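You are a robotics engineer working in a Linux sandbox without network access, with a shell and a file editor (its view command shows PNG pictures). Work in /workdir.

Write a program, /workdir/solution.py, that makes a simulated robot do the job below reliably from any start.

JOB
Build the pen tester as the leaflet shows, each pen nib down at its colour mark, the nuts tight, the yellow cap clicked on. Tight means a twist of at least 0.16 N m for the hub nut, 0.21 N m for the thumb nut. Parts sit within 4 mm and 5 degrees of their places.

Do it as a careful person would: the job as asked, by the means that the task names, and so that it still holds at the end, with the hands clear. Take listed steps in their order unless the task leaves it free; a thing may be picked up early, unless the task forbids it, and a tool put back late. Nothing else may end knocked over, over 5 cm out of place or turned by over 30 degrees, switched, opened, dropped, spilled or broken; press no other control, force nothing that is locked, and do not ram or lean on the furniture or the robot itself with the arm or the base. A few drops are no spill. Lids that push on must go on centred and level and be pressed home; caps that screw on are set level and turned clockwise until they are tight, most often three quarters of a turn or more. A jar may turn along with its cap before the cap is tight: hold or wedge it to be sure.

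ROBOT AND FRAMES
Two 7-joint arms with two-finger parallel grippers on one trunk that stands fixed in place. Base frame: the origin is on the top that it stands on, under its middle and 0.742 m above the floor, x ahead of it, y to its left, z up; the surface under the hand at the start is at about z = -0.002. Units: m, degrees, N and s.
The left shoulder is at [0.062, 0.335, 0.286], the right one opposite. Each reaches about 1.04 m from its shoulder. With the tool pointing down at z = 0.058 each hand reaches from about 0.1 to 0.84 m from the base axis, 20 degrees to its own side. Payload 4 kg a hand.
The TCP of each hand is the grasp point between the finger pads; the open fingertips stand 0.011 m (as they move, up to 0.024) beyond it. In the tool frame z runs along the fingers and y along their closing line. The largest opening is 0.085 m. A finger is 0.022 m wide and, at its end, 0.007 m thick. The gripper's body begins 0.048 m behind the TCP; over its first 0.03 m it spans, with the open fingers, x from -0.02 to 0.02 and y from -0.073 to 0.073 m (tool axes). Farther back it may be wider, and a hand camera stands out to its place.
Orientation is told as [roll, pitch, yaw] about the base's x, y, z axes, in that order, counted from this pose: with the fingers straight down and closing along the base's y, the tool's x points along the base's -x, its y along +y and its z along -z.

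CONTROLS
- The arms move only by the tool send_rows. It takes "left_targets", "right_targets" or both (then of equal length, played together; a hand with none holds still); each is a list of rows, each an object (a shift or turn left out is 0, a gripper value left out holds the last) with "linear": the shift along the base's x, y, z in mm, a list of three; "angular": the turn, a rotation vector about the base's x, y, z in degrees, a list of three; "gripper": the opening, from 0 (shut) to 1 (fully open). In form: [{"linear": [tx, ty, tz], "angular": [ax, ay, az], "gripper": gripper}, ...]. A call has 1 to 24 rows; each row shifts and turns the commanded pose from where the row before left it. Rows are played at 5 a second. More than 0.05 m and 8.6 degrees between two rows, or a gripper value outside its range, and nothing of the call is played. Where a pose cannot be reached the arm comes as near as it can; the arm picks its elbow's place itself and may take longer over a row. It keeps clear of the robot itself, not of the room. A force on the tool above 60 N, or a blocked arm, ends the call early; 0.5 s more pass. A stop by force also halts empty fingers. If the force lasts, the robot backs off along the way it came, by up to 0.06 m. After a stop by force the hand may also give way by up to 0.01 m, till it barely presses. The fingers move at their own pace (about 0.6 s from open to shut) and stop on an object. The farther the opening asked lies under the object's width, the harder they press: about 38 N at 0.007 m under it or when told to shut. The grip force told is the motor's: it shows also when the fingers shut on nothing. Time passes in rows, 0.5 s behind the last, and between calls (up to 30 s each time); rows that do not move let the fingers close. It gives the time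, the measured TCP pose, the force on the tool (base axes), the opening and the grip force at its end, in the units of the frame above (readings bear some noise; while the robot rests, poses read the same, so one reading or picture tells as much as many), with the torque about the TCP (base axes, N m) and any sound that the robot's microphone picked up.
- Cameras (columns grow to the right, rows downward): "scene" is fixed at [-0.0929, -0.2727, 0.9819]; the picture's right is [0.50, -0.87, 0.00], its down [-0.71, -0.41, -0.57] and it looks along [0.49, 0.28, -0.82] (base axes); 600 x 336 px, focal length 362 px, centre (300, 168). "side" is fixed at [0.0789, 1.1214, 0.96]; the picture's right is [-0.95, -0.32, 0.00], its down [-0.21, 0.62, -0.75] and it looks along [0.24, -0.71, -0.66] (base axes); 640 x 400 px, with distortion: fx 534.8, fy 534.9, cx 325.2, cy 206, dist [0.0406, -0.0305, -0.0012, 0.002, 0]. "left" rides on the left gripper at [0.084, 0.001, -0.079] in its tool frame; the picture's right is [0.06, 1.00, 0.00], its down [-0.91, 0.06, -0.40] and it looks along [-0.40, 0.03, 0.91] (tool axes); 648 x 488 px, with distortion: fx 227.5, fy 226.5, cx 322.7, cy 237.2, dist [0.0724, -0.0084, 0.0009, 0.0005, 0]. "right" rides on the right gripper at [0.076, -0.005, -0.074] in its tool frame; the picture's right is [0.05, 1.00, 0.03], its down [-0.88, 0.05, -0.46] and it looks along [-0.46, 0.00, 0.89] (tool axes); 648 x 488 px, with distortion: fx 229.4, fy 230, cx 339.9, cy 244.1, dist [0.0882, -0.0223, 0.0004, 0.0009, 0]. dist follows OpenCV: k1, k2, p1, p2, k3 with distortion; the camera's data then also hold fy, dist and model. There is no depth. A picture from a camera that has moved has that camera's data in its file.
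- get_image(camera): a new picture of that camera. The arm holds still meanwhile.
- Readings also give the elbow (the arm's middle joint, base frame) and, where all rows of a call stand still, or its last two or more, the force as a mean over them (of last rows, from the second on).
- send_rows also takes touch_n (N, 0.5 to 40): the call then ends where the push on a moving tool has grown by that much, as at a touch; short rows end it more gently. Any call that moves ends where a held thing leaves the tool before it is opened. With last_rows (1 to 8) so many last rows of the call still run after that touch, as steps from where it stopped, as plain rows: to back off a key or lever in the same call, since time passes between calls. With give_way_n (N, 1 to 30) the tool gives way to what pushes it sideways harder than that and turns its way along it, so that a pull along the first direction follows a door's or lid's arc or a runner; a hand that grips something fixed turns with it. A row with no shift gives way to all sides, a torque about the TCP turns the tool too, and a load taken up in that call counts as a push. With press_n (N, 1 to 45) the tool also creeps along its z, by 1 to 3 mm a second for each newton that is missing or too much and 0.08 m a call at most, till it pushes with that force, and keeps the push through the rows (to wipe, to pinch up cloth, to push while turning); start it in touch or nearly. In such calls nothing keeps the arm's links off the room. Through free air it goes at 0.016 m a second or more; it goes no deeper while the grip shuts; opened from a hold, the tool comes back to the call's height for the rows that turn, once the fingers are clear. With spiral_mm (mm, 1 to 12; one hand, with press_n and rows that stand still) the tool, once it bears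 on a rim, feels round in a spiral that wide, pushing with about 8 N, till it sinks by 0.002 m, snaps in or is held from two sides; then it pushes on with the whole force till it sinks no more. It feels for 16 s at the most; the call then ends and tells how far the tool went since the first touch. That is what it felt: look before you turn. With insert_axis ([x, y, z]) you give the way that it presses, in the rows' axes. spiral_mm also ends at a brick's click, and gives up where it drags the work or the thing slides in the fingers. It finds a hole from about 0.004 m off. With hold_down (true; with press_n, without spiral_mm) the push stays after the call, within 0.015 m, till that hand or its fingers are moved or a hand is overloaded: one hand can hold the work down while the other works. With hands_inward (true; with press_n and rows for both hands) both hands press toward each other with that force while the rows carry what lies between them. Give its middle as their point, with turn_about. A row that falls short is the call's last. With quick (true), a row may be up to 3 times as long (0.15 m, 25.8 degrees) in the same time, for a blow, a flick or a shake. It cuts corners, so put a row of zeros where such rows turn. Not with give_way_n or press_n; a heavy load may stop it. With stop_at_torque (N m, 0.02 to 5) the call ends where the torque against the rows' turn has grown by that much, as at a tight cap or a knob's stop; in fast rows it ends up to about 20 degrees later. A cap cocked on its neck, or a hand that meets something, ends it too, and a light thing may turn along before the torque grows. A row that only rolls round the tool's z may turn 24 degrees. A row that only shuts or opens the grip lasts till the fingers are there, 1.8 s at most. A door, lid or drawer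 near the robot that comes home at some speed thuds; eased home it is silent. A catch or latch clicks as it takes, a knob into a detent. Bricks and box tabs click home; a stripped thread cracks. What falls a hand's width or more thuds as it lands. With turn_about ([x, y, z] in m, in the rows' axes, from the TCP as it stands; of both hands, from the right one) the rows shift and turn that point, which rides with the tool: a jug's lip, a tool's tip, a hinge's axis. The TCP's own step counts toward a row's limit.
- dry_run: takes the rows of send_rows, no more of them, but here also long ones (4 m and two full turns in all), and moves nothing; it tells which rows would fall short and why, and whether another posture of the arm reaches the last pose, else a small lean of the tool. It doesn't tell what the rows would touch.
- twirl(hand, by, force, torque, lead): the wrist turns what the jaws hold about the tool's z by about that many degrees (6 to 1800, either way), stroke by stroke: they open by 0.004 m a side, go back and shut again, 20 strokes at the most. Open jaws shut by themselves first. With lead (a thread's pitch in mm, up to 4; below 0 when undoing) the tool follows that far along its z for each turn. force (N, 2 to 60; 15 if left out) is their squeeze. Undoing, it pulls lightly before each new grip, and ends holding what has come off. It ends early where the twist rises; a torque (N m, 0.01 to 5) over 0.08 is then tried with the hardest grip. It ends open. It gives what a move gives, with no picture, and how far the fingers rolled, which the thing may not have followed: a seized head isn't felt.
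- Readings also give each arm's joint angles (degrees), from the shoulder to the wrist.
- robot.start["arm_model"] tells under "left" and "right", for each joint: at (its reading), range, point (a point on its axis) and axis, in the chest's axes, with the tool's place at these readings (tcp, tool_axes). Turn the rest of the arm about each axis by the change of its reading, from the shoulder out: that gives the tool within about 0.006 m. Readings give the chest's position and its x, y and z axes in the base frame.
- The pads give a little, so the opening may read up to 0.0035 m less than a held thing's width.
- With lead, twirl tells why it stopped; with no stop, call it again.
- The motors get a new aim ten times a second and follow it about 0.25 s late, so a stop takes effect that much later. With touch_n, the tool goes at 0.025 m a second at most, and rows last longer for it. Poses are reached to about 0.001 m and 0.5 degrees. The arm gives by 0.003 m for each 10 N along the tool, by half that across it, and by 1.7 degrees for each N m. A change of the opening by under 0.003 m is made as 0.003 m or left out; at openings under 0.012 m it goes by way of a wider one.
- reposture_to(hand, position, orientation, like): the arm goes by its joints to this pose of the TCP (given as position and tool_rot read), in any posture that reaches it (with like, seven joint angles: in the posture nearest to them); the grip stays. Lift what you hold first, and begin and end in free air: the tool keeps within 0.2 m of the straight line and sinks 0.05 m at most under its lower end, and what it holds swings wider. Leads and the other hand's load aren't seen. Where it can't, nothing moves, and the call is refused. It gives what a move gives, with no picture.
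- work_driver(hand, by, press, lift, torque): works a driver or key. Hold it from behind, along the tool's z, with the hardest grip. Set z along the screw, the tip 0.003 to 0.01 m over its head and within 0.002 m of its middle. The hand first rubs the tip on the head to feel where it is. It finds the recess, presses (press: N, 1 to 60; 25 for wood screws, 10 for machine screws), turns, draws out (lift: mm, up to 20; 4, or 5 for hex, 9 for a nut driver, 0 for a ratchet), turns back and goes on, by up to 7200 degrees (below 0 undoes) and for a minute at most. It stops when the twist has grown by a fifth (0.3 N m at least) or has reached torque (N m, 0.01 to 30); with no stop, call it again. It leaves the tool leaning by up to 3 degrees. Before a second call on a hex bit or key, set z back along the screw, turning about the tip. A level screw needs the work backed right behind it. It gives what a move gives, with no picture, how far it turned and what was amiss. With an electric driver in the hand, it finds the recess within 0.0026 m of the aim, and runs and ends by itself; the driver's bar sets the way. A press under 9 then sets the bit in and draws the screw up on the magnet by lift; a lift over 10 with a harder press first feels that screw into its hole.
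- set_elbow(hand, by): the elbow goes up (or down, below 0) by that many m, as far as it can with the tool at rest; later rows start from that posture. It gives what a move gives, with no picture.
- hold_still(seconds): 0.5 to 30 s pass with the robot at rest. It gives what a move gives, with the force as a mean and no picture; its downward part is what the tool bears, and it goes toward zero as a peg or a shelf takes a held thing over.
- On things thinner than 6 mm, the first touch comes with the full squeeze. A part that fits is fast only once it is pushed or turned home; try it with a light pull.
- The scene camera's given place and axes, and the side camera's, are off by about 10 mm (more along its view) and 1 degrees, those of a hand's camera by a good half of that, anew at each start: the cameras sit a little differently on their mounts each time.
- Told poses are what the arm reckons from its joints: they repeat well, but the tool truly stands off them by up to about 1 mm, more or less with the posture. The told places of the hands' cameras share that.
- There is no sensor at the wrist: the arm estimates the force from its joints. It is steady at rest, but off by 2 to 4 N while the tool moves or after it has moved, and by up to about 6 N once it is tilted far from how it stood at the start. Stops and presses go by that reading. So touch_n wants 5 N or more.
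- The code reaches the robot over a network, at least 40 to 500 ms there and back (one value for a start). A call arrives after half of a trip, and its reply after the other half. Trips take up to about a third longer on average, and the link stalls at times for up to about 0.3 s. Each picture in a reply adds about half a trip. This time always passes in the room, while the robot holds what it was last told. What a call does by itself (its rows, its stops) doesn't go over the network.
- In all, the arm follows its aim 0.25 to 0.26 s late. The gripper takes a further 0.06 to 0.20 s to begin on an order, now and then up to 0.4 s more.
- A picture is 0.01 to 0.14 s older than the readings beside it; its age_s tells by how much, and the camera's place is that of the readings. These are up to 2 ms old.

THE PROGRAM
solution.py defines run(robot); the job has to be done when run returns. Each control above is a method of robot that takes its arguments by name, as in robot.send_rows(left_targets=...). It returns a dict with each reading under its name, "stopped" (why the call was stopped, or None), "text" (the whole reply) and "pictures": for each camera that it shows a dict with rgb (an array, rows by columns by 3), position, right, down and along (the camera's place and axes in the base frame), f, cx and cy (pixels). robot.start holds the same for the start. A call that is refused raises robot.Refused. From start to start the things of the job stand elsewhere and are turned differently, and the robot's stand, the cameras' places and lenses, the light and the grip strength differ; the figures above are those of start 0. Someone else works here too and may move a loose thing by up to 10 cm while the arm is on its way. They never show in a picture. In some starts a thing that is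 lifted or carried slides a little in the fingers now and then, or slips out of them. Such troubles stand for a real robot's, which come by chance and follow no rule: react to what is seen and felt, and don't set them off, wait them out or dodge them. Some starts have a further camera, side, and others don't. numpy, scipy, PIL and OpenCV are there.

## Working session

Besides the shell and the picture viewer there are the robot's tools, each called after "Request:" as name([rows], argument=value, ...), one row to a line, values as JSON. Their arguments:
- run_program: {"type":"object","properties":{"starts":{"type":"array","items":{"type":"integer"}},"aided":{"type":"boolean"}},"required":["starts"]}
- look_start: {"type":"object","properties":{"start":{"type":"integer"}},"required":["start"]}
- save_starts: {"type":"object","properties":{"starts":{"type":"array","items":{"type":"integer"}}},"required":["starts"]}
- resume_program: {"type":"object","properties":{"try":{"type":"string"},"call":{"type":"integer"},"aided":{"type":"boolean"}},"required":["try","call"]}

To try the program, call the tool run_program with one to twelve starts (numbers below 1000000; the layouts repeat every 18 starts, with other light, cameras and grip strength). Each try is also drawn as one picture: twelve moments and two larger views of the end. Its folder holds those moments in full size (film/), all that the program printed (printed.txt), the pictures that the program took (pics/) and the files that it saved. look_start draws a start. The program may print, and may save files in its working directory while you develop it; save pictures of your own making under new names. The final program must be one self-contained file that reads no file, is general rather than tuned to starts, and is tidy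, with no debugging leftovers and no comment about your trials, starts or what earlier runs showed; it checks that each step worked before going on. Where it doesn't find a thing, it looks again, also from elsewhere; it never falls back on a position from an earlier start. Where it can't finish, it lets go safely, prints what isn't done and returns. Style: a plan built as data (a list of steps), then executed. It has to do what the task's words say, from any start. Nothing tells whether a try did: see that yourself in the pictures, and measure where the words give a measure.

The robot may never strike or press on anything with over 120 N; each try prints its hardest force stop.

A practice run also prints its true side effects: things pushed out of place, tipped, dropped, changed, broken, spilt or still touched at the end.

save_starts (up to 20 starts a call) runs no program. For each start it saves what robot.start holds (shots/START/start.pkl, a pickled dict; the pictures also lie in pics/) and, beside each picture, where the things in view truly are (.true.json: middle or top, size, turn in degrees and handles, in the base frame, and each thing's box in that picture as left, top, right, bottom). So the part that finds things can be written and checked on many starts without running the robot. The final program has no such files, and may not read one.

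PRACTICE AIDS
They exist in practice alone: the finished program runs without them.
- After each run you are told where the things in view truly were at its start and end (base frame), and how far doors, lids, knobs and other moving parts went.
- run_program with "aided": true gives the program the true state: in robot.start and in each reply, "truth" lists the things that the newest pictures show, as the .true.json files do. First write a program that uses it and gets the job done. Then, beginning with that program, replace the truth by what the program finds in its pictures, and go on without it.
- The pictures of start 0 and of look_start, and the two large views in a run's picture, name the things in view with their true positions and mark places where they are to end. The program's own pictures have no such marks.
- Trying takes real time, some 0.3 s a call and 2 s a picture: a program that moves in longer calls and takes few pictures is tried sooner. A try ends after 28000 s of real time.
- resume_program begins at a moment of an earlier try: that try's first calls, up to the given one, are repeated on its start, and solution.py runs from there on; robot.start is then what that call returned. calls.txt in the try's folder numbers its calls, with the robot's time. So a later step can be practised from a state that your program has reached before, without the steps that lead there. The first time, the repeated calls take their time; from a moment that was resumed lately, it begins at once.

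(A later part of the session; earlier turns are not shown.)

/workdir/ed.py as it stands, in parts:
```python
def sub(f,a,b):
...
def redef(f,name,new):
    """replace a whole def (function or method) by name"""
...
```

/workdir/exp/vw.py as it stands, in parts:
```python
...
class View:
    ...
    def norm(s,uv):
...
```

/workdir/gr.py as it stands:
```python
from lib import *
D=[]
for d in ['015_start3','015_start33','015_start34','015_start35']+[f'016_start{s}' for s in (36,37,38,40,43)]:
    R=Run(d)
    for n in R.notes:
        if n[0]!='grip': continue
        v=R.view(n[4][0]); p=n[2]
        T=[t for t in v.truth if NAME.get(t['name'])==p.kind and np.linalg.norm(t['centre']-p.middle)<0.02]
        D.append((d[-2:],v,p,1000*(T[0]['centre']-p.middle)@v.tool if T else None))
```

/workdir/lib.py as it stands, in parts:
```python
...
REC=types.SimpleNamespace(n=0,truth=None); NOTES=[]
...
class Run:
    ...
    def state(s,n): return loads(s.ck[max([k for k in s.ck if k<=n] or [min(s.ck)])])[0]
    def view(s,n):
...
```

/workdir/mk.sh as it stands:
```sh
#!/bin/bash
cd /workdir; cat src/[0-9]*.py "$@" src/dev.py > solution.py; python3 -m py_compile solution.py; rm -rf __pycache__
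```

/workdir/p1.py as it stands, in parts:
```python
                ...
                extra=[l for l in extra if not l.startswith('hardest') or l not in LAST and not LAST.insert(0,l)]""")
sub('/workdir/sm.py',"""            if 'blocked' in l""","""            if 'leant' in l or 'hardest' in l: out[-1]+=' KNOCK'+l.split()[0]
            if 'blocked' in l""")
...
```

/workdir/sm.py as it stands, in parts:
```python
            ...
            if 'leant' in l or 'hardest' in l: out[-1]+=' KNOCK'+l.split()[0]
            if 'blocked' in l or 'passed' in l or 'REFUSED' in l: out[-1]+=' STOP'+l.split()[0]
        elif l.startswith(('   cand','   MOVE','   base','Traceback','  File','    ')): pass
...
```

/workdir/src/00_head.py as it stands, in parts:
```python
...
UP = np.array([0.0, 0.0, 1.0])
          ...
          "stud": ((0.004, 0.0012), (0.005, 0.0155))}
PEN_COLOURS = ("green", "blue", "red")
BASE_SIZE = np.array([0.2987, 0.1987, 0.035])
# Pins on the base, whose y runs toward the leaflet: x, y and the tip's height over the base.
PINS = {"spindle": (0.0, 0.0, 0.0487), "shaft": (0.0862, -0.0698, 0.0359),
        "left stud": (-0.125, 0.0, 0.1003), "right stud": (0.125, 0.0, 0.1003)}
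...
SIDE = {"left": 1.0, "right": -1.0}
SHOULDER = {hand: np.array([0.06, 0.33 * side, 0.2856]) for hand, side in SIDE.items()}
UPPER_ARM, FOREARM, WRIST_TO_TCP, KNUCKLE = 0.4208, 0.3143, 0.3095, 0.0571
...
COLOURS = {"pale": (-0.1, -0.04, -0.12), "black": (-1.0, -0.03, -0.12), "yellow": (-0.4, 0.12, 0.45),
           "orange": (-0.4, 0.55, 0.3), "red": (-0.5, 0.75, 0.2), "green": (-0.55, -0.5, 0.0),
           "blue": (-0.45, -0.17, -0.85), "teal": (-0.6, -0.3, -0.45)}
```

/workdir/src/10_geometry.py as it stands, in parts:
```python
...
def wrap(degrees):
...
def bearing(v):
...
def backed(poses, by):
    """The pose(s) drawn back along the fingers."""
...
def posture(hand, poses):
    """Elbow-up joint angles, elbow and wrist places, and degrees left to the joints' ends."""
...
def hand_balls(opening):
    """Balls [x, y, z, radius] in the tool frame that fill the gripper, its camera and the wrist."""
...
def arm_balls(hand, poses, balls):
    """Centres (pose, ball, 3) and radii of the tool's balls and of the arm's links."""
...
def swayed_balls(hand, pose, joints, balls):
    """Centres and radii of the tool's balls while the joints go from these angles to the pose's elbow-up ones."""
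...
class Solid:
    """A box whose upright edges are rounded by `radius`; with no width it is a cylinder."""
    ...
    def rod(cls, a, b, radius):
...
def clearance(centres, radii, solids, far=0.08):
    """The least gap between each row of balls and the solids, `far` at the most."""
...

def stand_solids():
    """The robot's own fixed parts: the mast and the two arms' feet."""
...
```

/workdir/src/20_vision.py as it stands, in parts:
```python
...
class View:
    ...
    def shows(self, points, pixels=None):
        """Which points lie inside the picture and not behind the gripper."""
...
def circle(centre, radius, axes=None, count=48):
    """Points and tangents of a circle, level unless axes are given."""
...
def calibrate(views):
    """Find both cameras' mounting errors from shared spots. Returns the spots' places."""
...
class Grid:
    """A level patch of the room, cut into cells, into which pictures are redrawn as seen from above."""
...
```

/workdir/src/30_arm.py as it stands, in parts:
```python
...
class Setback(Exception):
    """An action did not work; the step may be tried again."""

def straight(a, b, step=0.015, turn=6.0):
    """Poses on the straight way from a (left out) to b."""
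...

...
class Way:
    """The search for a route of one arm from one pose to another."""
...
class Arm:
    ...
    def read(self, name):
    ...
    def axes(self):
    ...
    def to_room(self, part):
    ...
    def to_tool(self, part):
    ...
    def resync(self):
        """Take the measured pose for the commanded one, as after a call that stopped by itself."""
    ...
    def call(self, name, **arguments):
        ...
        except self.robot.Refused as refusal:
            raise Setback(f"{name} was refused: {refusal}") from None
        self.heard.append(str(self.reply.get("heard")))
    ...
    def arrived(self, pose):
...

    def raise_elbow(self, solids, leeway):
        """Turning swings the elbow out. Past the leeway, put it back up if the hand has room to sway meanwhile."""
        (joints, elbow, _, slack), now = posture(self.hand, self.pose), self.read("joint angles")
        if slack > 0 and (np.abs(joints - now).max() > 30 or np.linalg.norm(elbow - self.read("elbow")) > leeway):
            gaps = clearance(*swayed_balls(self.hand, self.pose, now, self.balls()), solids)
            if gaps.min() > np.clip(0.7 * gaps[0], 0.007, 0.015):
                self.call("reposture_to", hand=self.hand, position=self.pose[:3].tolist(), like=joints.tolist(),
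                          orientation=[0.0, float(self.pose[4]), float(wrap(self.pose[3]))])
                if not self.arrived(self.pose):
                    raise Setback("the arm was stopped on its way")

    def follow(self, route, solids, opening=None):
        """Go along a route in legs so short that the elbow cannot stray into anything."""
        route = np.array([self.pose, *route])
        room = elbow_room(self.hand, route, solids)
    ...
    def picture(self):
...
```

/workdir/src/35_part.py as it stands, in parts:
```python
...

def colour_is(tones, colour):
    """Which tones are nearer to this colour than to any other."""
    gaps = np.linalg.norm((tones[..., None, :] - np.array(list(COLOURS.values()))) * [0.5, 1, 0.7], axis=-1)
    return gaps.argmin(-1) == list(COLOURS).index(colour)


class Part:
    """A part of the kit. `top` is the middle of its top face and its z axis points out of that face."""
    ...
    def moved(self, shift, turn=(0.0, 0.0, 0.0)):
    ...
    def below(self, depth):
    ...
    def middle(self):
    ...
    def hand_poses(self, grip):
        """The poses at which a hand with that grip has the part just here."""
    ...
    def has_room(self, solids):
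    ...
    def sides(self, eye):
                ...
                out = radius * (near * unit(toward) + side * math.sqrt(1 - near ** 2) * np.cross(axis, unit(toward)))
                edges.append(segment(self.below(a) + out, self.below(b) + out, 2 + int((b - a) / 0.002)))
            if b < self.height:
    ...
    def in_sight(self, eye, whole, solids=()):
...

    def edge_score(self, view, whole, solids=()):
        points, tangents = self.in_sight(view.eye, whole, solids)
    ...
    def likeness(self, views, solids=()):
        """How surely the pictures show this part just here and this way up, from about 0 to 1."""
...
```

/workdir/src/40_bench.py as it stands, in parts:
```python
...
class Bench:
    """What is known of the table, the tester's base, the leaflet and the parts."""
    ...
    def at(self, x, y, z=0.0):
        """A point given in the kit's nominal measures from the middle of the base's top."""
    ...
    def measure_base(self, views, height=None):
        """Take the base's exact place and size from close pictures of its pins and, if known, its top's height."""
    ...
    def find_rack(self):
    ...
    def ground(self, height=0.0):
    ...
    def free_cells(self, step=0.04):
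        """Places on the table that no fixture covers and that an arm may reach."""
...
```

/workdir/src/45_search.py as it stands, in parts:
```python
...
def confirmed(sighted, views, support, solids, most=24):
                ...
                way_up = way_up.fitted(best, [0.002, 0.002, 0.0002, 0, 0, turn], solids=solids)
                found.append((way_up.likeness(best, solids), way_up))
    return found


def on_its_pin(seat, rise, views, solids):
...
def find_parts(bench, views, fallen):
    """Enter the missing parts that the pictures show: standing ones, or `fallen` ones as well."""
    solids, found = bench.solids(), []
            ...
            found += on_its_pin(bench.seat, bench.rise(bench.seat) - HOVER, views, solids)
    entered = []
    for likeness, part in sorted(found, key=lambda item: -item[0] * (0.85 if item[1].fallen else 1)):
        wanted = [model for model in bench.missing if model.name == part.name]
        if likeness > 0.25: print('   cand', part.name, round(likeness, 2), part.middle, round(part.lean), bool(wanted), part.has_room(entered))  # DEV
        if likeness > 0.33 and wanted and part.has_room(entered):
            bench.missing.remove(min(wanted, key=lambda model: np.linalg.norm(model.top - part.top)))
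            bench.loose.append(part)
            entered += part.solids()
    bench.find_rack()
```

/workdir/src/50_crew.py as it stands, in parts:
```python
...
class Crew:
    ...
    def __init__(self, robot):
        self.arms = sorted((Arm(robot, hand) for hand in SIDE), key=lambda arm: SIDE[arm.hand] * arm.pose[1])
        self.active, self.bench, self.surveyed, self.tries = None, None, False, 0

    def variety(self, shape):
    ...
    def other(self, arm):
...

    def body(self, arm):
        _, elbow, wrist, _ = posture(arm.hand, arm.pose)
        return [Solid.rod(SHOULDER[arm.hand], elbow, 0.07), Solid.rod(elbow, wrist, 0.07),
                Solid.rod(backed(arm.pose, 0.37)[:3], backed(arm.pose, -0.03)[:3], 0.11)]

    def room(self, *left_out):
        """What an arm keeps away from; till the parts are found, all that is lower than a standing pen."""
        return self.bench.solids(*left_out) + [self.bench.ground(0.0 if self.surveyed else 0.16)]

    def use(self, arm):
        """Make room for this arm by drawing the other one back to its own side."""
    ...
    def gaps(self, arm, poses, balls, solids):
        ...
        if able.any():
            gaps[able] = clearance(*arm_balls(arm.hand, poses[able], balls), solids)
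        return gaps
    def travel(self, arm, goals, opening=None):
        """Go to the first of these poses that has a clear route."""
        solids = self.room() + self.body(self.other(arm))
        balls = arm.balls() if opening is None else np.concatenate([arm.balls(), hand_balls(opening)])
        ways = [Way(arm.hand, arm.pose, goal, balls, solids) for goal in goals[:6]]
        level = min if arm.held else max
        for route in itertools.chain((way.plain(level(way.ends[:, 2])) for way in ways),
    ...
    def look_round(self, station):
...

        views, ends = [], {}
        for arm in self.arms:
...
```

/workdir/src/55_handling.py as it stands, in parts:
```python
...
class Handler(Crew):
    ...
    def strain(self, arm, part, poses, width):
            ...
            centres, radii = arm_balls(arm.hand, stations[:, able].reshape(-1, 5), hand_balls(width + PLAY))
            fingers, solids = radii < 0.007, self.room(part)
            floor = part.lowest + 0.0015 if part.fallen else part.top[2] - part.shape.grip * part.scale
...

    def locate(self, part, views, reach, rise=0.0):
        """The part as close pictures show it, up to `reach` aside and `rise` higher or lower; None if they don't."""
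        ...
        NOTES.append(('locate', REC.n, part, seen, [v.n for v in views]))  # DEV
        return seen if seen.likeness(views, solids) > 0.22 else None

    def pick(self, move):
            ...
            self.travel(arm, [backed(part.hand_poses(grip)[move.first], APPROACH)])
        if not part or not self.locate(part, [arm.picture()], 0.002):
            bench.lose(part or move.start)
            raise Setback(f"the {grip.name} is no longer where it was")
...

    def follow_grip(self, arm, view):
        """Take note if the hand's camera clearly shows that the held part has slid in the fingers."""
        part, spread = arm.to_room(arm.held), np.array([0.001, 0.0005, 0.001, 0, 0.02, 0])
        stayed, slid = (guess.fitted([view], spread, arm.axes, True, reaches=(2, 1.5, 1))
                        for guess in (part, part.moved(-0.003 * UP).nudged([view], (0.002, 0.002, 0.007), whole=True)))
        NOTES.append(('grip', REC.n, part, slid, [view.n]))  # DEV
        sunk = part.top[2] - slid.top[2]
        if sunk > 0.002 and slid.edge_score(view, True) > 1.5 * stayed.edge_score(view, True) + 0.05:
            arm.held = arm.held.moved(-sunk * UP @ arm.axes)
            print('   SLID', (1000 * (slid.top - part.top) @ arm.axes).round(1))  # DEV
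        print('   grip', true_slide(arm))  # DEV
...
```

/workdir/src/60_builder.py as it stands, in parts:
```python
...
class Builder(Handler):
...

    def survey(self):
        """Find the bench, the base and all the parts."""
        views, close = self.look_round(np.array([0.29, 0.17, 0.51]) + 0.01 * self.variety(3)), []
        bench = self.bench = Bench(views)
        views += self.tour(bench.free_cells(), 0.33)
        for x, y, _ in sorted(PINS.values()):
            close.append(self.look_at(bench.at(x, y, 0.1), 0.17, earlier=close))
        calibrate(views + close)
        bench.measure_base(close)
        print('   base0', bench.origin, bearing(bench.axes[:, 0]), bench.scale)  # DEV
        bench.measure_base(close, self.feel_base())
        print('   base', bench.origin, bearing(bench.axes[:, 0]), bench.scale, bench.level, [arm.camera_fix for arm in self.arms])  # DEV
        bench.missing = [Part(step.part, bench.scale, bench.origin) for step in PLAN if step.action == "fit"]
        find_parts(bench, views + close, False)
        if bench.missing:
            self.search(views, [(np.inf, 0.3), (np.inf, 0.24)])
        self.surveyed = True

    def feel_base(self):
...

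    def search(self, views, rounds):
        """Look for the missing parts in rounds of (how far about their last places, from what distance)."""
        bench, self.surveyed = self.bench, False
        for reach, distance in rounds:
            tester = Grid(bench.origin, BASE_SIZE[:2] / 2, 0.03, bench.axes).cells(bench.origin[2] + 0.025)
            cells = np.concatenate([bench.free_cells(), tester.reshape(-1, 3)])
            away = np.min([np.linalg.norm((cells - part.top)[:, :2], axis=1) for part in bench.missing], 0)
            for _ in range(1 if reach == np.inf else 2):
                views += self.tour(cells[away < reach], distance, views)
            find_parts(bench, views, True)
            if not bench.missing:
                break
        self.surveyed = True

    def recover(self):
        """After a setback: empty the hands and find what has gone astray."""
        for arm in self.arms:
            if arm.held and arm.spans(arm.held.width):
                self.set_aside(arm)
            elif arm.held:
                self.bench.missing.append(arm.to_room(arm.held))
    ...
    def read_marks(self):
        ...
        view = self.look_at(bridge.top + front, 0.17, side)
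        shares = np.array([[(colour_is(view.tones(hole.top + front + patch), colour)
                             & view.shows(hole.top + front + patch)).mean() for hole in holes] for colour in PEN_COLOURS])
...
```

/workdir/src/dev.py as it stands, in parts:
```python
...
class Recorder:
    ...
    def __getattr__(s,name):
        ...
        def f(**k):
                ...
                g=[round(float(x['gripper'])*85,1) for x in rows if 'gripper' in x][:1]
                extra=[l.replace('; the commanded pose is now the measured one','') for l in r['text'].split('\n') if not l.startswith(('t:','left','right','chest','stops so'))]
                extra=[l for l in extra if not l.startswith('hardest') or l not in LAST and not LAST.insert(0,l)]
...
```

```bash
cd /workdir && cat > p2.py <<'E'
from ed import *
sub('00','PEN_COLOURS = ("green", "blue", "red")\n','PEN_COLOURS = ("green", "blue", "red")\nBARREL_END = 0.104\n')
redef('35','colour_is','''
def colour_is(tones, colour):
    """Which tones are nearer to this colour than to any other, allowing for shade on pale and gloss on black."""
    tones = tones + [{"pale": 0.3, "black": -0.1}.get(colour, 0.0), 0.0, 0.0]
    gaps = np.linalg.norm((tones[..., None, :] - np.array(list(COLOURS.values()))) * [0.5, 1, 0.7], axis=-1)
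    return gaps.argmin(-1) == list(COLOURS).index(colour)
''')
sub('35','2 + int((b - a) / 0.002)))','2 + int((b - a) / self.scale / 0.00201)))')
sub('35','''    def edge_score(self, view, whole, solids=()):''','''    def sunk(self, view):
        """For a part in the fingers: how far the hand's camera clearly shows it to have slid down."""
        points, tangents = self.in_sight(view.eye, True)
        rims, sinks = np.abs(tangents[:, 2]) < 0.9, np.arange(-0.002, 0.016, 0.0005)
        aside = 0.0005 * np.array(list(itertools.product(range(-2, 3), range(-1, 2), [0]))) @ view.tool.T
        scores = view.edge_score(points[rims] + (aside - sinks[:, None, None] * UP)[:, :, None], tangents[rims]).max(1)
        return sinks[scores.argmax()] * (scores.max() > 1.4 * max(0.05, scores[sinks < 0.002].max()) + 0.05)

    def swung(self, view):
        """For a pen in the fingers: the pen at the lean at which the picture shows its barrel's colour to end."""
        def colour(pen, depth):
            out = circle(0, 1, pen.axes)[0]
            points = pen.below(depth * self.scale) + self.radius * out[np.argsort(out @ (view.eye - pen.top))[-16:]]
            return np.mean(view.tones(points) @ COLOURS[self.colour]) if view.shows(points).all() else np.nan

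        pens = [self.moved(0, turn * view.tool[:, 1]) for turn in np.linspace(-0.05, 0.05, 51)]
        fades = np.nan_to_num([colour(pen, BARREL_END - 0.002) - colour(pen, BARREL_END + 0.002) for pen in pens])
        return pens[fades.argmax()] if fades.max() > 0.08 else self

    def edge_score(self, view, whole, solids=()):''')
redef('55','follow_grip','''
    def follow_grip(self, arm, view):
        """Take note of how the held part has moved in the fingers."""
        part = arm.to_room(arm.held)
        NOTES.append(('grip', REC.n, part, part, [view.n]))  # DEV
        if part.sunk(view): print('   SLID', round(1000 * part.sunk(view), 1))  # DEV
        part = part.moved(-part.sunk(view) * UP)
        arm.held = arm.to_tool(part.swung(view) if part.kind == "pen" else part)
        print('   grip', true_slide(arm))  # DEV
''')
sub('55','def locate(self, part, views, reach, rise=0.0):','def locate(self, part, views, reach, rise=0.0, least=0.22):')
sub('55','seen.likeness(views, solids) > 0.22 else','seen.likeness(views, solids) > least else')
sub('55','''        if not part or not self.locate(part, [arm.picture()], 0.002):
''','''        still = part and self.locate(part, [arm.picture()], 0.002, least=0.11)
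        if not still or np.linalg.norm(still.middle - part.middle) > 0.003:
''')
sub('55','fingers, solids = radii < 0.007, self.room(part)','fingers, solids = radii < 0.007, [*self.room(part), waiting_arm(self.other(arm).hand)]')
sub('10','def stand_solids():','''def waiting_arm(hand):
    """About where the upper arm stands while its hand waits at the side."""
    return Solid.rod(SHOULDER[hand] + 0.04 * UP, SHOULDER[hand] + [0, -0.1 * SIDE[hand], 0.45], 0.06)


def stand_solids():''')
redef('30','raise_elbow','''
    def raise_elbow(self, solids, leeway):
        """Turning swings the elbow out. Past the leeway, put it back up if the hand has room to sway meanwhile."""
        (joints, elbow, _, slack), now = posture(self.hand, self.pose), self.read("joint angles")
        if slack <= 0 or (np.abs(joints - now).max() < 30 and np.linalg.norm(elbow - self.read("elbow")) < leeway):
            return
        gaps = clearance(*swayed_balls(self.hand, self.pose, now, self.balls()), solids)
        if gaps.min() > np.clip(0.7 * gaps[0], 0.007, 0.015):
            with contextlib.suppress(Refusal):
                self.call("reposture_to", hand=self.hand, position=self.pose[:3].tolist(), like=joints.tolist(),
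                          orientation=[0.0, float(self.pose[4]), float(wrap(self.pose[3]))])
                if not self.arrived(self.pose):
                    raise Setback("the arm was stopped on its way")
''')
sub('30','''def straight(a, b,''','''class Refusal(Setback):
    """The robot refused a call, and nothing moved."""


def straight(a, b,''')
sub('30','raise Setback(f"{name} was refused','raise Refusal(f"{name} was refused')
sub('30','''                raise Setback("the arm was stopped on its way")
        self.raise_elbow(solids, room)''','''                raise Setback("the arm was stopped on its way")
            if np.linalg.norm(self.position - self.pose[:3]) > 0.002:
                self.resync()
        self.raise_elbow(solids, room)''')
# crew
sub('50','self.active, self.bench, self.surveyed, self.tries = None, None, False, 0','self.active, self.bench, self.headroom, self.tries = None, None, 0.0, 0')
redef('50','body','''
    def body(self, arm):
        elbow, wrist = arm.read("elbow"), backed(arm.pose, WRIST_TO_TCP)[:3]
        return [Solid.rod(SHOULDER[arm.hand], elbow, 0.065), Solid.rod(elbow, wrist, 0.07),
                Solid.rod(backed(arm.pose, 0.37)[:3], backed(arm.pose, -0.03)[:3], 0.11)]
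''')
redef('50','room','''
    def room(self, *left_out):
        """What an arm keeps away from; the headroom is left over the whole table for parts that are not yet found."""
        return self.bench.solids(*left_out) + [self.bench.ground(self.headroom)]
''')
sub('50','gaps[able] = clearance(*arm_balls(arm.hand, poses[able], balls), solids)','gaps[able] = clearance(*arm_balls(arm.hand, poses[able], balls), [*solids, waiting_arm(self.other(arm).hand)])')
sub('50','''        solids = self.room() + self.body(self.other(arm))
        balls = arm.balls() if opening is None else np.concatenate([arm.balls(), hand_balls(opening)])
        ways = [Way(arm.hand, arm.pose, goal, balls, solids) for goal in goals[:6]]
''','''        body = self.body(self.other(arm))
        solids = self.room() + body
        balls = arm.balls() if opening is None else np.concatenate([arm.balls(), hand_balls(opening)])
        free = (goal for goal in goals if clearance(*arm_balls(arm.hand, goal, balls), body)[0] > 0)
        ways = [Way(arm.hand, arm.pose, goal, balls, solids) for goal in itertools.islice(free, 6)]
''')
sub('50','views, ends = [], {}','views, ends, self.active = [], {}, None')
# search
sub('45','''                found.append((way_up.likeness(best, solids), way_up))
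''','''                found.append((way_up.likeness(best, solids), way_up))
        else:
            found.append((min(SURE, 0.7 * part.likeness(best, solids)), part))
''')
sub('45','''    """Enter the missing parts that the pictures show: standing ones, or `fallen` ones as well."""''','''    """Enter the missing parts that the pictures show, standing or `fallen` as well. Returns the doubtful ones."""''')
sub('45','    entered = []\n','    entered, doubtful = [], []\n')
sub('45','''        if likeness > 0.33 and wanted and part.has_room(entered):
            bench.missing.remove(min(wanted, key=lambda model: np.linalg.norm(model.top - part.top)))
            bench.loose.append(part)
            entered += part.solids()
    bench.find_rack()
''','''        if likeness > SURE / 2 and wanted and part.has_room(entered):
            entered += part.solids()
            if likeness > SURE:
                bench.missing.remove(min(wanted, key=lambda model: np.linalg.norm(model.top - part.top)))
            (bench.loose if likeness > SURE else doubtful).append(part)
    bench.find_rack()
    return doubtful
''')
sub('00','''           "blue": (-0.45, -0.17, -0.85), "teal": (-0.6, -0.3, -0.45)}
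''','''           "blue": (-0.45, -0.17, -0.85), "teal": (-0.6, -0.3, -0.45)}
SURE = 0.33  # the likeness over which a part counts as found


''')
redef('60','survey','''
    def survey(self):
        """Find the bench, the base and all the parts."""
        views = self.look_round(np.array([0.29, 0.17, 0.51]) + 0.01 * self.variety(3))
        bench = self.bench = Bench(views)
        self.headroom, close = 0.16, []
        views += self.tour(bench.free_cells(), 0.33)
        for x, y, _ in sorted(PINS.values()):
            close.append(self.look_at(bench.at(x, y, 0.1), 0.17, earlier=close))
        calibrate(views + close)
        bench.measure_base(close)
        print('   base0', bench.origin, bearing(bench.axes[:, 0]), bench.scale)  # DEV
        bench.measure_base(close, self.feel_base())
        print('   base', bench.origin, bearing(bench.axes[:, 0]), bench.scale, bench.level, [arm.camera_fix for arm in self.arms])  # DEV
        bench.missing = [Part(step.part, bench.scale, bench.origin) for step in PLAN if step.action == "fit"]
        find_parts(bench, views + close, False)
        self.search(views + close, [(0, 0.33), (np.inf, 0.3), (np.inf, 0.24)])
''')
redef('60','search','''
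    def search(self, views, rounds):
        """Look for the missing parts in rounds of (how far about their last places, from what distance)."""
        bench = self.bench
        tester = Grid(bench.origin, BASE_SIZE[:2] / 2, 0.03, bench.axes).cells(bench.origin[2] + 0.025)
        for reach, distance in itertools.takewhile(lambda _: bench.missing, rounds):
            self.headroom = max(part.height for part in bench.missing) + 0.01
            cells = np.concatenate([bench.free_cells(), tester.reshape(-1, 3)])
            away = np.min([np.linalg.norm((cells - part.top)[:, :2], axis=1) for part in bench.missing], 0)
            for _ in range(1 if reach == np.inf else 2):
                views += self.tour(cells[away < reach], distance, views)
            for doubtful in find_parts(bench, views, True)[:len(bench.missing) + 2]:
                if any(part.name == doubtful.name for part in bench.missing):
                    print('   DOUBT', doubtful.name)  # DEV
                    close = self.tour(doubtful.middle[None], 0.17, views)
                    close += self.tour(doubtful.middle[None], 0.17, views + close)
                    find_parts(bench, close, True)
                    views += close
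        self.headroom = 0.0
''')
sub('dev',"""('t:','left','right','chest','stops so')""","""('t:','left_','right_','left joints','right joints','chest','stops so')""")
sub('/workdir/sm.py',"""            if 'blocked' in l""","""            if 'out of reach' in l: out[-1]+=' FELLSHORT'+l.split()[0]
            if 'blocked' in l""")
E
python3 p2.py && ./mk.sh && cat t2.py && cat > tmp.py <<'E'
from gr import *
A=[]
for d,v,p,t in D:
    s=p.sunk(v)
    if s: print(d,v.n,p.kind,s)
    if p.kind=='pen' and t is not None:
        q=p.moved(-s*UP); w=q.swung(v); A.append((t[0],t[0]-1000*(w.middle-q.middle)@v.tool[:,0],w is q))
print(np.mean(A,0),np.std(A,0))
E
python3 tmp.py; python3 lv.py 016_start{36,37,38,40,42,43}; grep -h "base0\|base \[" runs/016_start{36,37,38,40,42,43}/log.txt | tr -s ' ' | cut -c1-70
```

```text
import lib
from lib import *
for s in map(int,sys.argv[1:]):
    log=pickle.load(open(f'runs/012_start{s}/log.pkl','rb'))
    b=Builder(types.SimpleNamespace(start=log[0][2])); B=b.bench=pickle.load(open(f'cache/B{s}.pkl','rb')); b.surveyed=True; print('==',s)
    out=[]; lib.print=lambda *a:out.append(a[1])
    for st in PLAN:
        if st.action=='read_marks':
            B.places.update({f'{c} mark':Part('hole',B.scale,B.at(x,0,.087)) for c,x in zip(PEN_COLOURS,(.059,-.04,-.078))})
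        if st.action!='fit': continue
        m=B.mouth(st.place); seat=Part(st.part,B.scale,[*m.top[:2],B.origin[2]+KINDS[st.part if 'pen' not in st.part else 'pen'].seat*B.scale],B.axes)
        line=st.part+':'
        for k in range(5):
            t=time.time(); parts=sorted((p for p in B.loose if p.name==st.part),key=lambda p:B.base().distance(p.middle))
            mv=next(filter(None,(b.next_move(p,seat) for p in parts)),None)
            if not mv: line+=' NONE'; B.built[st.place,seat.kind]=seat; break
            b.active=mv.arm
            line+=f' {mv.arm.hand[0]} s{180-mv.grip.lean:.0f} c{out[-1]:.0f}'+(f' t{time.time()-t:.0f}' if time.time()-t>2 else ''); B.take(mv.start)
            if mv.goal is seat: B.built[st.place,seat.kind]=seat; break
            B.loose.append(mv.goal); line+=f' {mv.start.middle[:2].round(2)}->{mv.goal.middle[:2].round(2)} L{mv.goal.lean:.0f}'
        print(line,end=' | ')
    print()
t3 410 bridge 0.0075
38 202 plate 0.005
38 687 pen 0.01
38 689 pen 0.0095
40 131 wheel 0.0125
[0.073 0.127 0.   ] [1.3305 0.5062 0.    ]
016_start36 scale 0.9567 true 0.9580 level -1.7 true -1.8 err 0.1
016_start37 scale 0.9892 true 0.9825 level -3.3 true -2.8 err -0.5
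016_start38 scale 1.0777 true 1.0769 level -2.3 true -2.0 err -0.3
016_start40 scale 0.9787 true 0.9755 level -4.1 true -3.7 err -0.4
016_start42 scale 0.9565 true 0.9580 level -4.9 true -4.4 err -0.5
016_start43 scale 1.0423 true 1.0420 level -1.4 true -0.8 err -0.6
 base0 [0.3619 0.1531 0.0307] -103.8027852533465 0.9602595451826563
 base [0.3618 0.1531 0.0318] -103.77171571960574 0.9566837893193456 -0
 base0 [0.3108 0.2611 0.0319] -88.38912343257138 0.9883331021314316
 base [0.3108 0.2611 0.0314] -88.38007218890765 0.9892108814353486 -0.
 base0 [0.3304 0.3127 0.0349] -94.43227794266119 1.0770616861573545
 base [0.3303 0.3123 0.0355] -94.40682267290953 1.0776823712895096 -0.
 base0 [ 0.3547 -0.014 0.0296] -78.75119447487623 0.9783613358829454
 base [ 0.3547 -0.0143 0.0302] -78.72887734668858 0.9787166119321756 -
 base0 [0.3565 0.279 0.0306] -95.47675164419465 0.952977424574892
 base [0.3569 0.2795 0.0286] -95.41393800681149 0.9564786636632123 -0.
 base0 [0.3244 0.0387 0.0353] -91.66321089855595 1.041506907202001
 base [0.3244 0.0388 0.0351] -91.64014304614307 1.0422609341759577 -0.
```

```bash
cd /workdir && python3 - <<'E'
from ed import *
sub('35','2 + int((b - a) / self.scale / 0.00201)))','2 + round((b - a) / self.scale / 0.002)))')
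E
./mk.sh; cat > tmp.py <<'E'
from lib import *
R=Run('016_start42'); b=R.state(343); B=b.bench; b.headroom=0; b.tries=0
p=Part('cap',B.scale,[0.2648,0.4222,B.level+0.016*B.scale]); B.loose.append(p)
mv=b.next_move(p,Part('cap',B.scale,B.at(0.0862,-0.0698,0.045),B.axes)); print(mv and (mv.arm.hand,mv.start.hand_poses(mv.grip)[mv.first],mv.goal.hand_poses(mv.grip)[mv.last]))
E
python3 tmp.py
```

```text
   move total 109.0
('left', array([  0.2474,   0.4322,   0.0216, 150.    ,  60.    ]), array([  0.576 ,  -0.0557,   0.0216, 165.    ,  60.    ]))
```

```bash
cd /workdir && ls && wc -l src/*.py && cat mk.sh && cat src/dev.py && cat src/00_head.py
```

```text
cache
cap.py
cl.sh
ed.py
elb.py
exp
fake.py
fin.py
gr.py
lib.py
lv.py
mk.sh
mont.py
o1.txt
o2.txt
p1.py
p2.py
pens.py
pics
res.py
runs
shots
sm.py
solution.py
src
start0
t.py
t2.py
t3.py
t4.py
t5.py
t6.py
tmp.py
tq.py
tr.py
tri0.py
view
yaw.py
    81 src/00_head.py
   176 src/10_geometry.py
   280 src/20_vision.py
   241 src/30_arm.py
   261 src/35_part.py
   184 src/40_bench.py
    83 src/45_search.py
   146 src/50_crew.py
   166 src/55_handling.py
   236 src/60_builder.py
    41 src/70_plan.py
    67 src/dev.py
  1962 total
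#!/bin/bash
cd /workdir; cat src/[0-9]*.py "$@" src/dev.py > solution.py; python3 -m py_compile solution.py; rm -rf __pycache__


# ----- development harness (not part of the final program) -----
import pickle, time, traceback, zlib, base64, builtins, os, io, sys
np.set_printoptions(suppress=True, precision=4, linewidth=220)
_LOG=[]; NOTES=[]; CKPT={}
def print(*a,**k):
    if not _LOG: _LOG.append(open('log.txt','w'))
    builtins.print(*a,file=_LOG[0],flush=True)
LAST=[""]
def tell(s): LAST.append(s); builtins.print(s[:110])
class _P(pickle.Pickler):
    def persistent_id(s,o):
        if isinstance(o,Recorder): return 'robot'
        if isinstance(o,type) and globals().get(o.__name__) is o and o.__name__!='Rotation': return o.__name__
class _U(pickle.Unpickler):
    def persistent_load(s,n): return REC if n=='robot' else globals()[n]
def dumps(o):
    f=io.BytesIO(); _P(f,4).dump(o); return f.getvalue()
def checkpoint(b,step):
    if b.bench: CKPT[REC.n]=dumps((b,PLAN.index(step)))
    if globals().get('STOP_AT')==PLAN.index(step): raise KeyError('stop')
def restore(b):
    if 'STATE' not in globals(): return b,0
    b,k=_U(io.BytesIO(zlib.decompress(base64.b64decode(STATE)))).load()
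    for a in b.arms: a.reply=REC.start
    if b.tries: b.recover()
    return b,k
_NAME={'drive wheel':'wheel','thrust bearing':'bearing','test plate':'plate','pillar':'pillar','pen bridge':'bridge','guide bush':'bush','test pen':'pen','pen weight':'weight','shaft cap':'cap'}
def true_slide(arm):
    p=arm.to_room(arm.held); T=[t for t in REC.truth or [] if _NAME.get(t['name'])==p.kind and np.linalg.norm(t['centre']-p.middle)<0.03]
    return ('TRUE',((T[0]['centre']-p.middle)@arm.axes*1000).round(1).tolist(),T[0]['tilt']) if T else ''
class Recorder:
    def __init__(s, robot):
        s.robot=robot; s.start=robot.start; s.Refused=robot.Refused; s.log=[('start',{},robot.start)]; s.truth=robot.start.get('truth'); s.n=0; s.t=0
    def __getattr__(s,name):
        if name.startswith('__'): raise AttributeError(name)
        def f(**k):
            s.n+=1
            try: r=getattr(s.robot,name)(**k)
            except s.Refused as e:
                s.log.append((name,k,str(e))); print(f'  #{s.n} {name} REFUSED {e}'); raise
            s.log.append((name,k,r))
            if name=='get_image':
                s.truth=r.get('truth'); print(f'  #{s.n} pic {k["camera"]}')
                s.log[-1]=(name,k,{**r,'pictures':{c:{**p,'rgb':None} for c,p in r['pictures'].items()}})
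            elif name=='dry_run': print(f'  #{s.n} dry {r["text"][:200]}')
            else:
                h=k.get('hand') or ('left' if 'left_targets' in k else 'right'); s.t=r['t']
                rows=k.get(h+'_targets',[])
                d=np.sum([x.get('linear',[0,0,0]) for x in rows],0) if rows else ''
                o={a:b for a,b in k.items() if not a.endswith('targets') and a not in('hand','like','position','orientation','insert_axis')}
                g=[round(float(x['gripper'])*85,1) for x in rows if 'gripper' in x][:1]
                extra=[l.replace('; the commanded pose is now the measured one','') for l in r['text'].split('\n') if not l.startswith(('t:','left_','right_','left joints','right joints','chest','stops so'))]
                extra=[l for l in extra if not l.startswith('hardest') or l not in LAST and not LAST.insert(0,l)]
                print(f"  #{s.n} t{r['t']} {h[0]} {name if name!='send_rows' else len(rows)} {np.round(d,1) if rows else ''} {g or ''} {o or ''} -> {r[h+'_position']} {r[h+'_tool_rot']} F{r[h+'_wrist_force']} M{r[h+'_moment'][2]} w{r[h+'_grip_width']} g{r[h+'_finger_force']} q{np.round(r[h+'_joint angles']).astype(int).tolist()} {extra or ''}")
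            return r
        return f
_run=run
def run(robot):
    global REC
    REC=Recorder(robot); t=time.time(); c=time.process_time()
    try: _run(REC)
    except Exception: print(traceback.format_exc()); builtins.print(traceback.format_exc()[-300:])
    finally:
        pickle.dump(REC.log,open('log.pkl','wb')); pickle.dump(CKPT,open('ckpt.pkl','wb')); open('notes.pkl','wb').write(dumps(NOTES))
        builtins.print('real',round(time.time()-t),'cpu',round(time.process_time()-c))
"""Build the write-out pen tester with a two-armed robot."""
import contextlib
import functools
import itertools
import math
from collections import namedtuple

import cv2
import numpy as np
from scipy import fft
from scipy.optimize import least_squares
from scipy.spatial.transform import Rotation

UP = np.array([0.0, 0.0, 1.0])

# ---------------------------------------------------------------------------
# The kit, in metres at its nominal size; the true size is measured on the base.
# ---------------------------------------------------------------------------

# body: (radius, depth of its lower end) for each round section from the top down;
# top, bottom: radii of the circles seen on those faces; grip: how far down the fingers go;
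# seat: the height of its top over the base once it is fitted; proud: how much higher it rests at first;
# sway: how far it may lean aside there.
Kind = namedtuple("Kind", "body top bottom colour grip seat proud sway", defaults=(0.0, 0.0, 0.0, 0.0))
KINDS = {
    "bearing": Kind(((0.018, 0.012),), (0.018, 0.0061), (0.018, 0.0061), "pale", 0.0095, 0.012),
    "wheel": Kind(((0.020, 0.026),), (0.0151, 0.0054), (0.0151, 0.0054), "black", 0.018, 0.026),
    "plate": Kind(((0.016, 0.0185), (0.090, 0.024)), (0.0157, 0.0059), (0.090,), "pale", 0.015, 0.036),
    "cap": Kind(((0.009, 0.016),), (0.0078,), (0.009, 0.0045), "yellow", 0.011, 0.0432, 0.0018),
    "hub nut": Kind(((0.0158, 0.014),), (0.0157, 0.005), (0.0157, 0.005), "orange", 0.0105, 0.050, 0.0065),
    "pillar": Kind(((0.012, 0.075),), (0.0119, 0.0061), (0.0119, 0.0061), "pale", 0.026, 0.075),
    "bridge": Kind(((0.022, 0.012),), (), (), "pale", 0.0095, 0.087),
    "thumb nut": Kind(((0.0148, 0.014),), (0.0146, 0.005), (0.0146, 0.005), "black", 0.0105, 0.101, 0.0065),
    "bush": Kind(((0.015, 0.010), (0.011, 0.034)), (0.0146, 0.009), (0.0105, 0.0085), "pale", 0.008, 0.097),
    "pen": Kind(((0.0079, 0.112), (0.004, 0.138)), (0.0072,), (0.001,), "pale", 0.026, 0.156, 0.0, 0.004),
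    "weight": Kind(((0.014, 0.024),), (0.0131,), (0.014, 0.009), "yellow", 0.018, 0.1655, 0.0, 0.006),
    "shaft": Kind(((0.004, 0.008),), (0.0029,), (), "pale"),
    "stud": Kind(((0.004, 0.0155),), (0.0029,), (), "pale"),
    "hole": Kind(((0.0119, 0.002),), (0.0119,), (), "pale"),
}
# Further circles that show from above: (radius, depth).
LEDGES = {"plate": ((0.090, 0.0185),), "pen": ((0.0079, 0.0053),), "shaft": ((0.004, 0.0012),),
          "stud": ((0.004, 0.0012), (0.005, 0.0155))}
PEN_COLOURS = ("green", "blue", "red")
BARREL_END = 0.104
BASE_SIZE = np.array([0.2987, 0.1987, 0.035])
# Pins on the base, whose y runs toward the leaflet: x, y and the tip's height over the base.
PINS = {"spindle": (0.0, 0.0, 0.0487), "shaft": (0.0862, -0.0698, 0.0359),
        "left stud": (-0.125, 0.0, 0.1003), "right stud": (0.125, 0.0, 0.1003)}
RACK_HALVES = ((0.088, 0.023, 0.052), (0.112, 0.012, 0.007))
RACK_FLOOR = 0.0045
THREAD_PITCH = 0.00125
TIGHT_TORQUE = {"hub nut": 0.16, "thumb nut": 0.21}
AMPLE_TORQUE = 0.42
BRIDGE_LENGTH = 0.286
BRIDGE_HOLES = ((-0.125, 0.0059), (-0.078, 0.0119), (-0.040, 0.0119), (0.059, 0.0119), (0.125, 0.0059))

# The robot (m, degrees).
SIDE = {"left": 1.0, "right": -1.0}
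SHOULDER = {hand: np.array([0.06, 0.33 * side, 0.2856]) for hand, side in SIDE.items()}
UPPER_ARM, FOREARM, WRIST_TO_TCP, KNUCKLE = 0.4208, 0.3143, 0.3095, 0.0571
JOINT_LOW = np.array([-165, -120, -90, 22, -88, -112, -168])
JOINT_HIGH = np.array([165, 120, 90, 143, 88, 114, 168])
ELBOW_STRAY = 0.00135  # how far the elbow swings out for each degree that the arm or the hand turns
FULL_OPENING = 0.085
TOOL_DOWN = np.diag([-1.0, 1.0, -1.0])
CAMERA = np.array([0.08, 0.0, -0.077])
PAD = 0.011
TRAVEL_GAP = 0.025
APPROACH = 0.04
HOVER = 0.012
PLAY = 0.014

TONES = np.array([[1 / 3, 1, 0.5], [1 / 3, -1, 0.5], [1 / 3, 0, -1]], np.float32)
# Brightness, redness and yellowness against the table.
COLOURS = {"pale": (-0.1, -0.04, -0.12), "black": (-1.0, -0.03, -0.12), "yellow": (-0.4, 0.12, 0.45),
           "orange": (-0.4, 0.55, 0.3), "red": (-0.5, 0.75, 0.2), "green": (-0.55, -0.5, 0.0),
           "blue": (-0.45, -0.17, -0.85), "teal": (-0.6, -0.3, -0.45)}
SURE = 0.33  # the likeness over which a part counts as found
```

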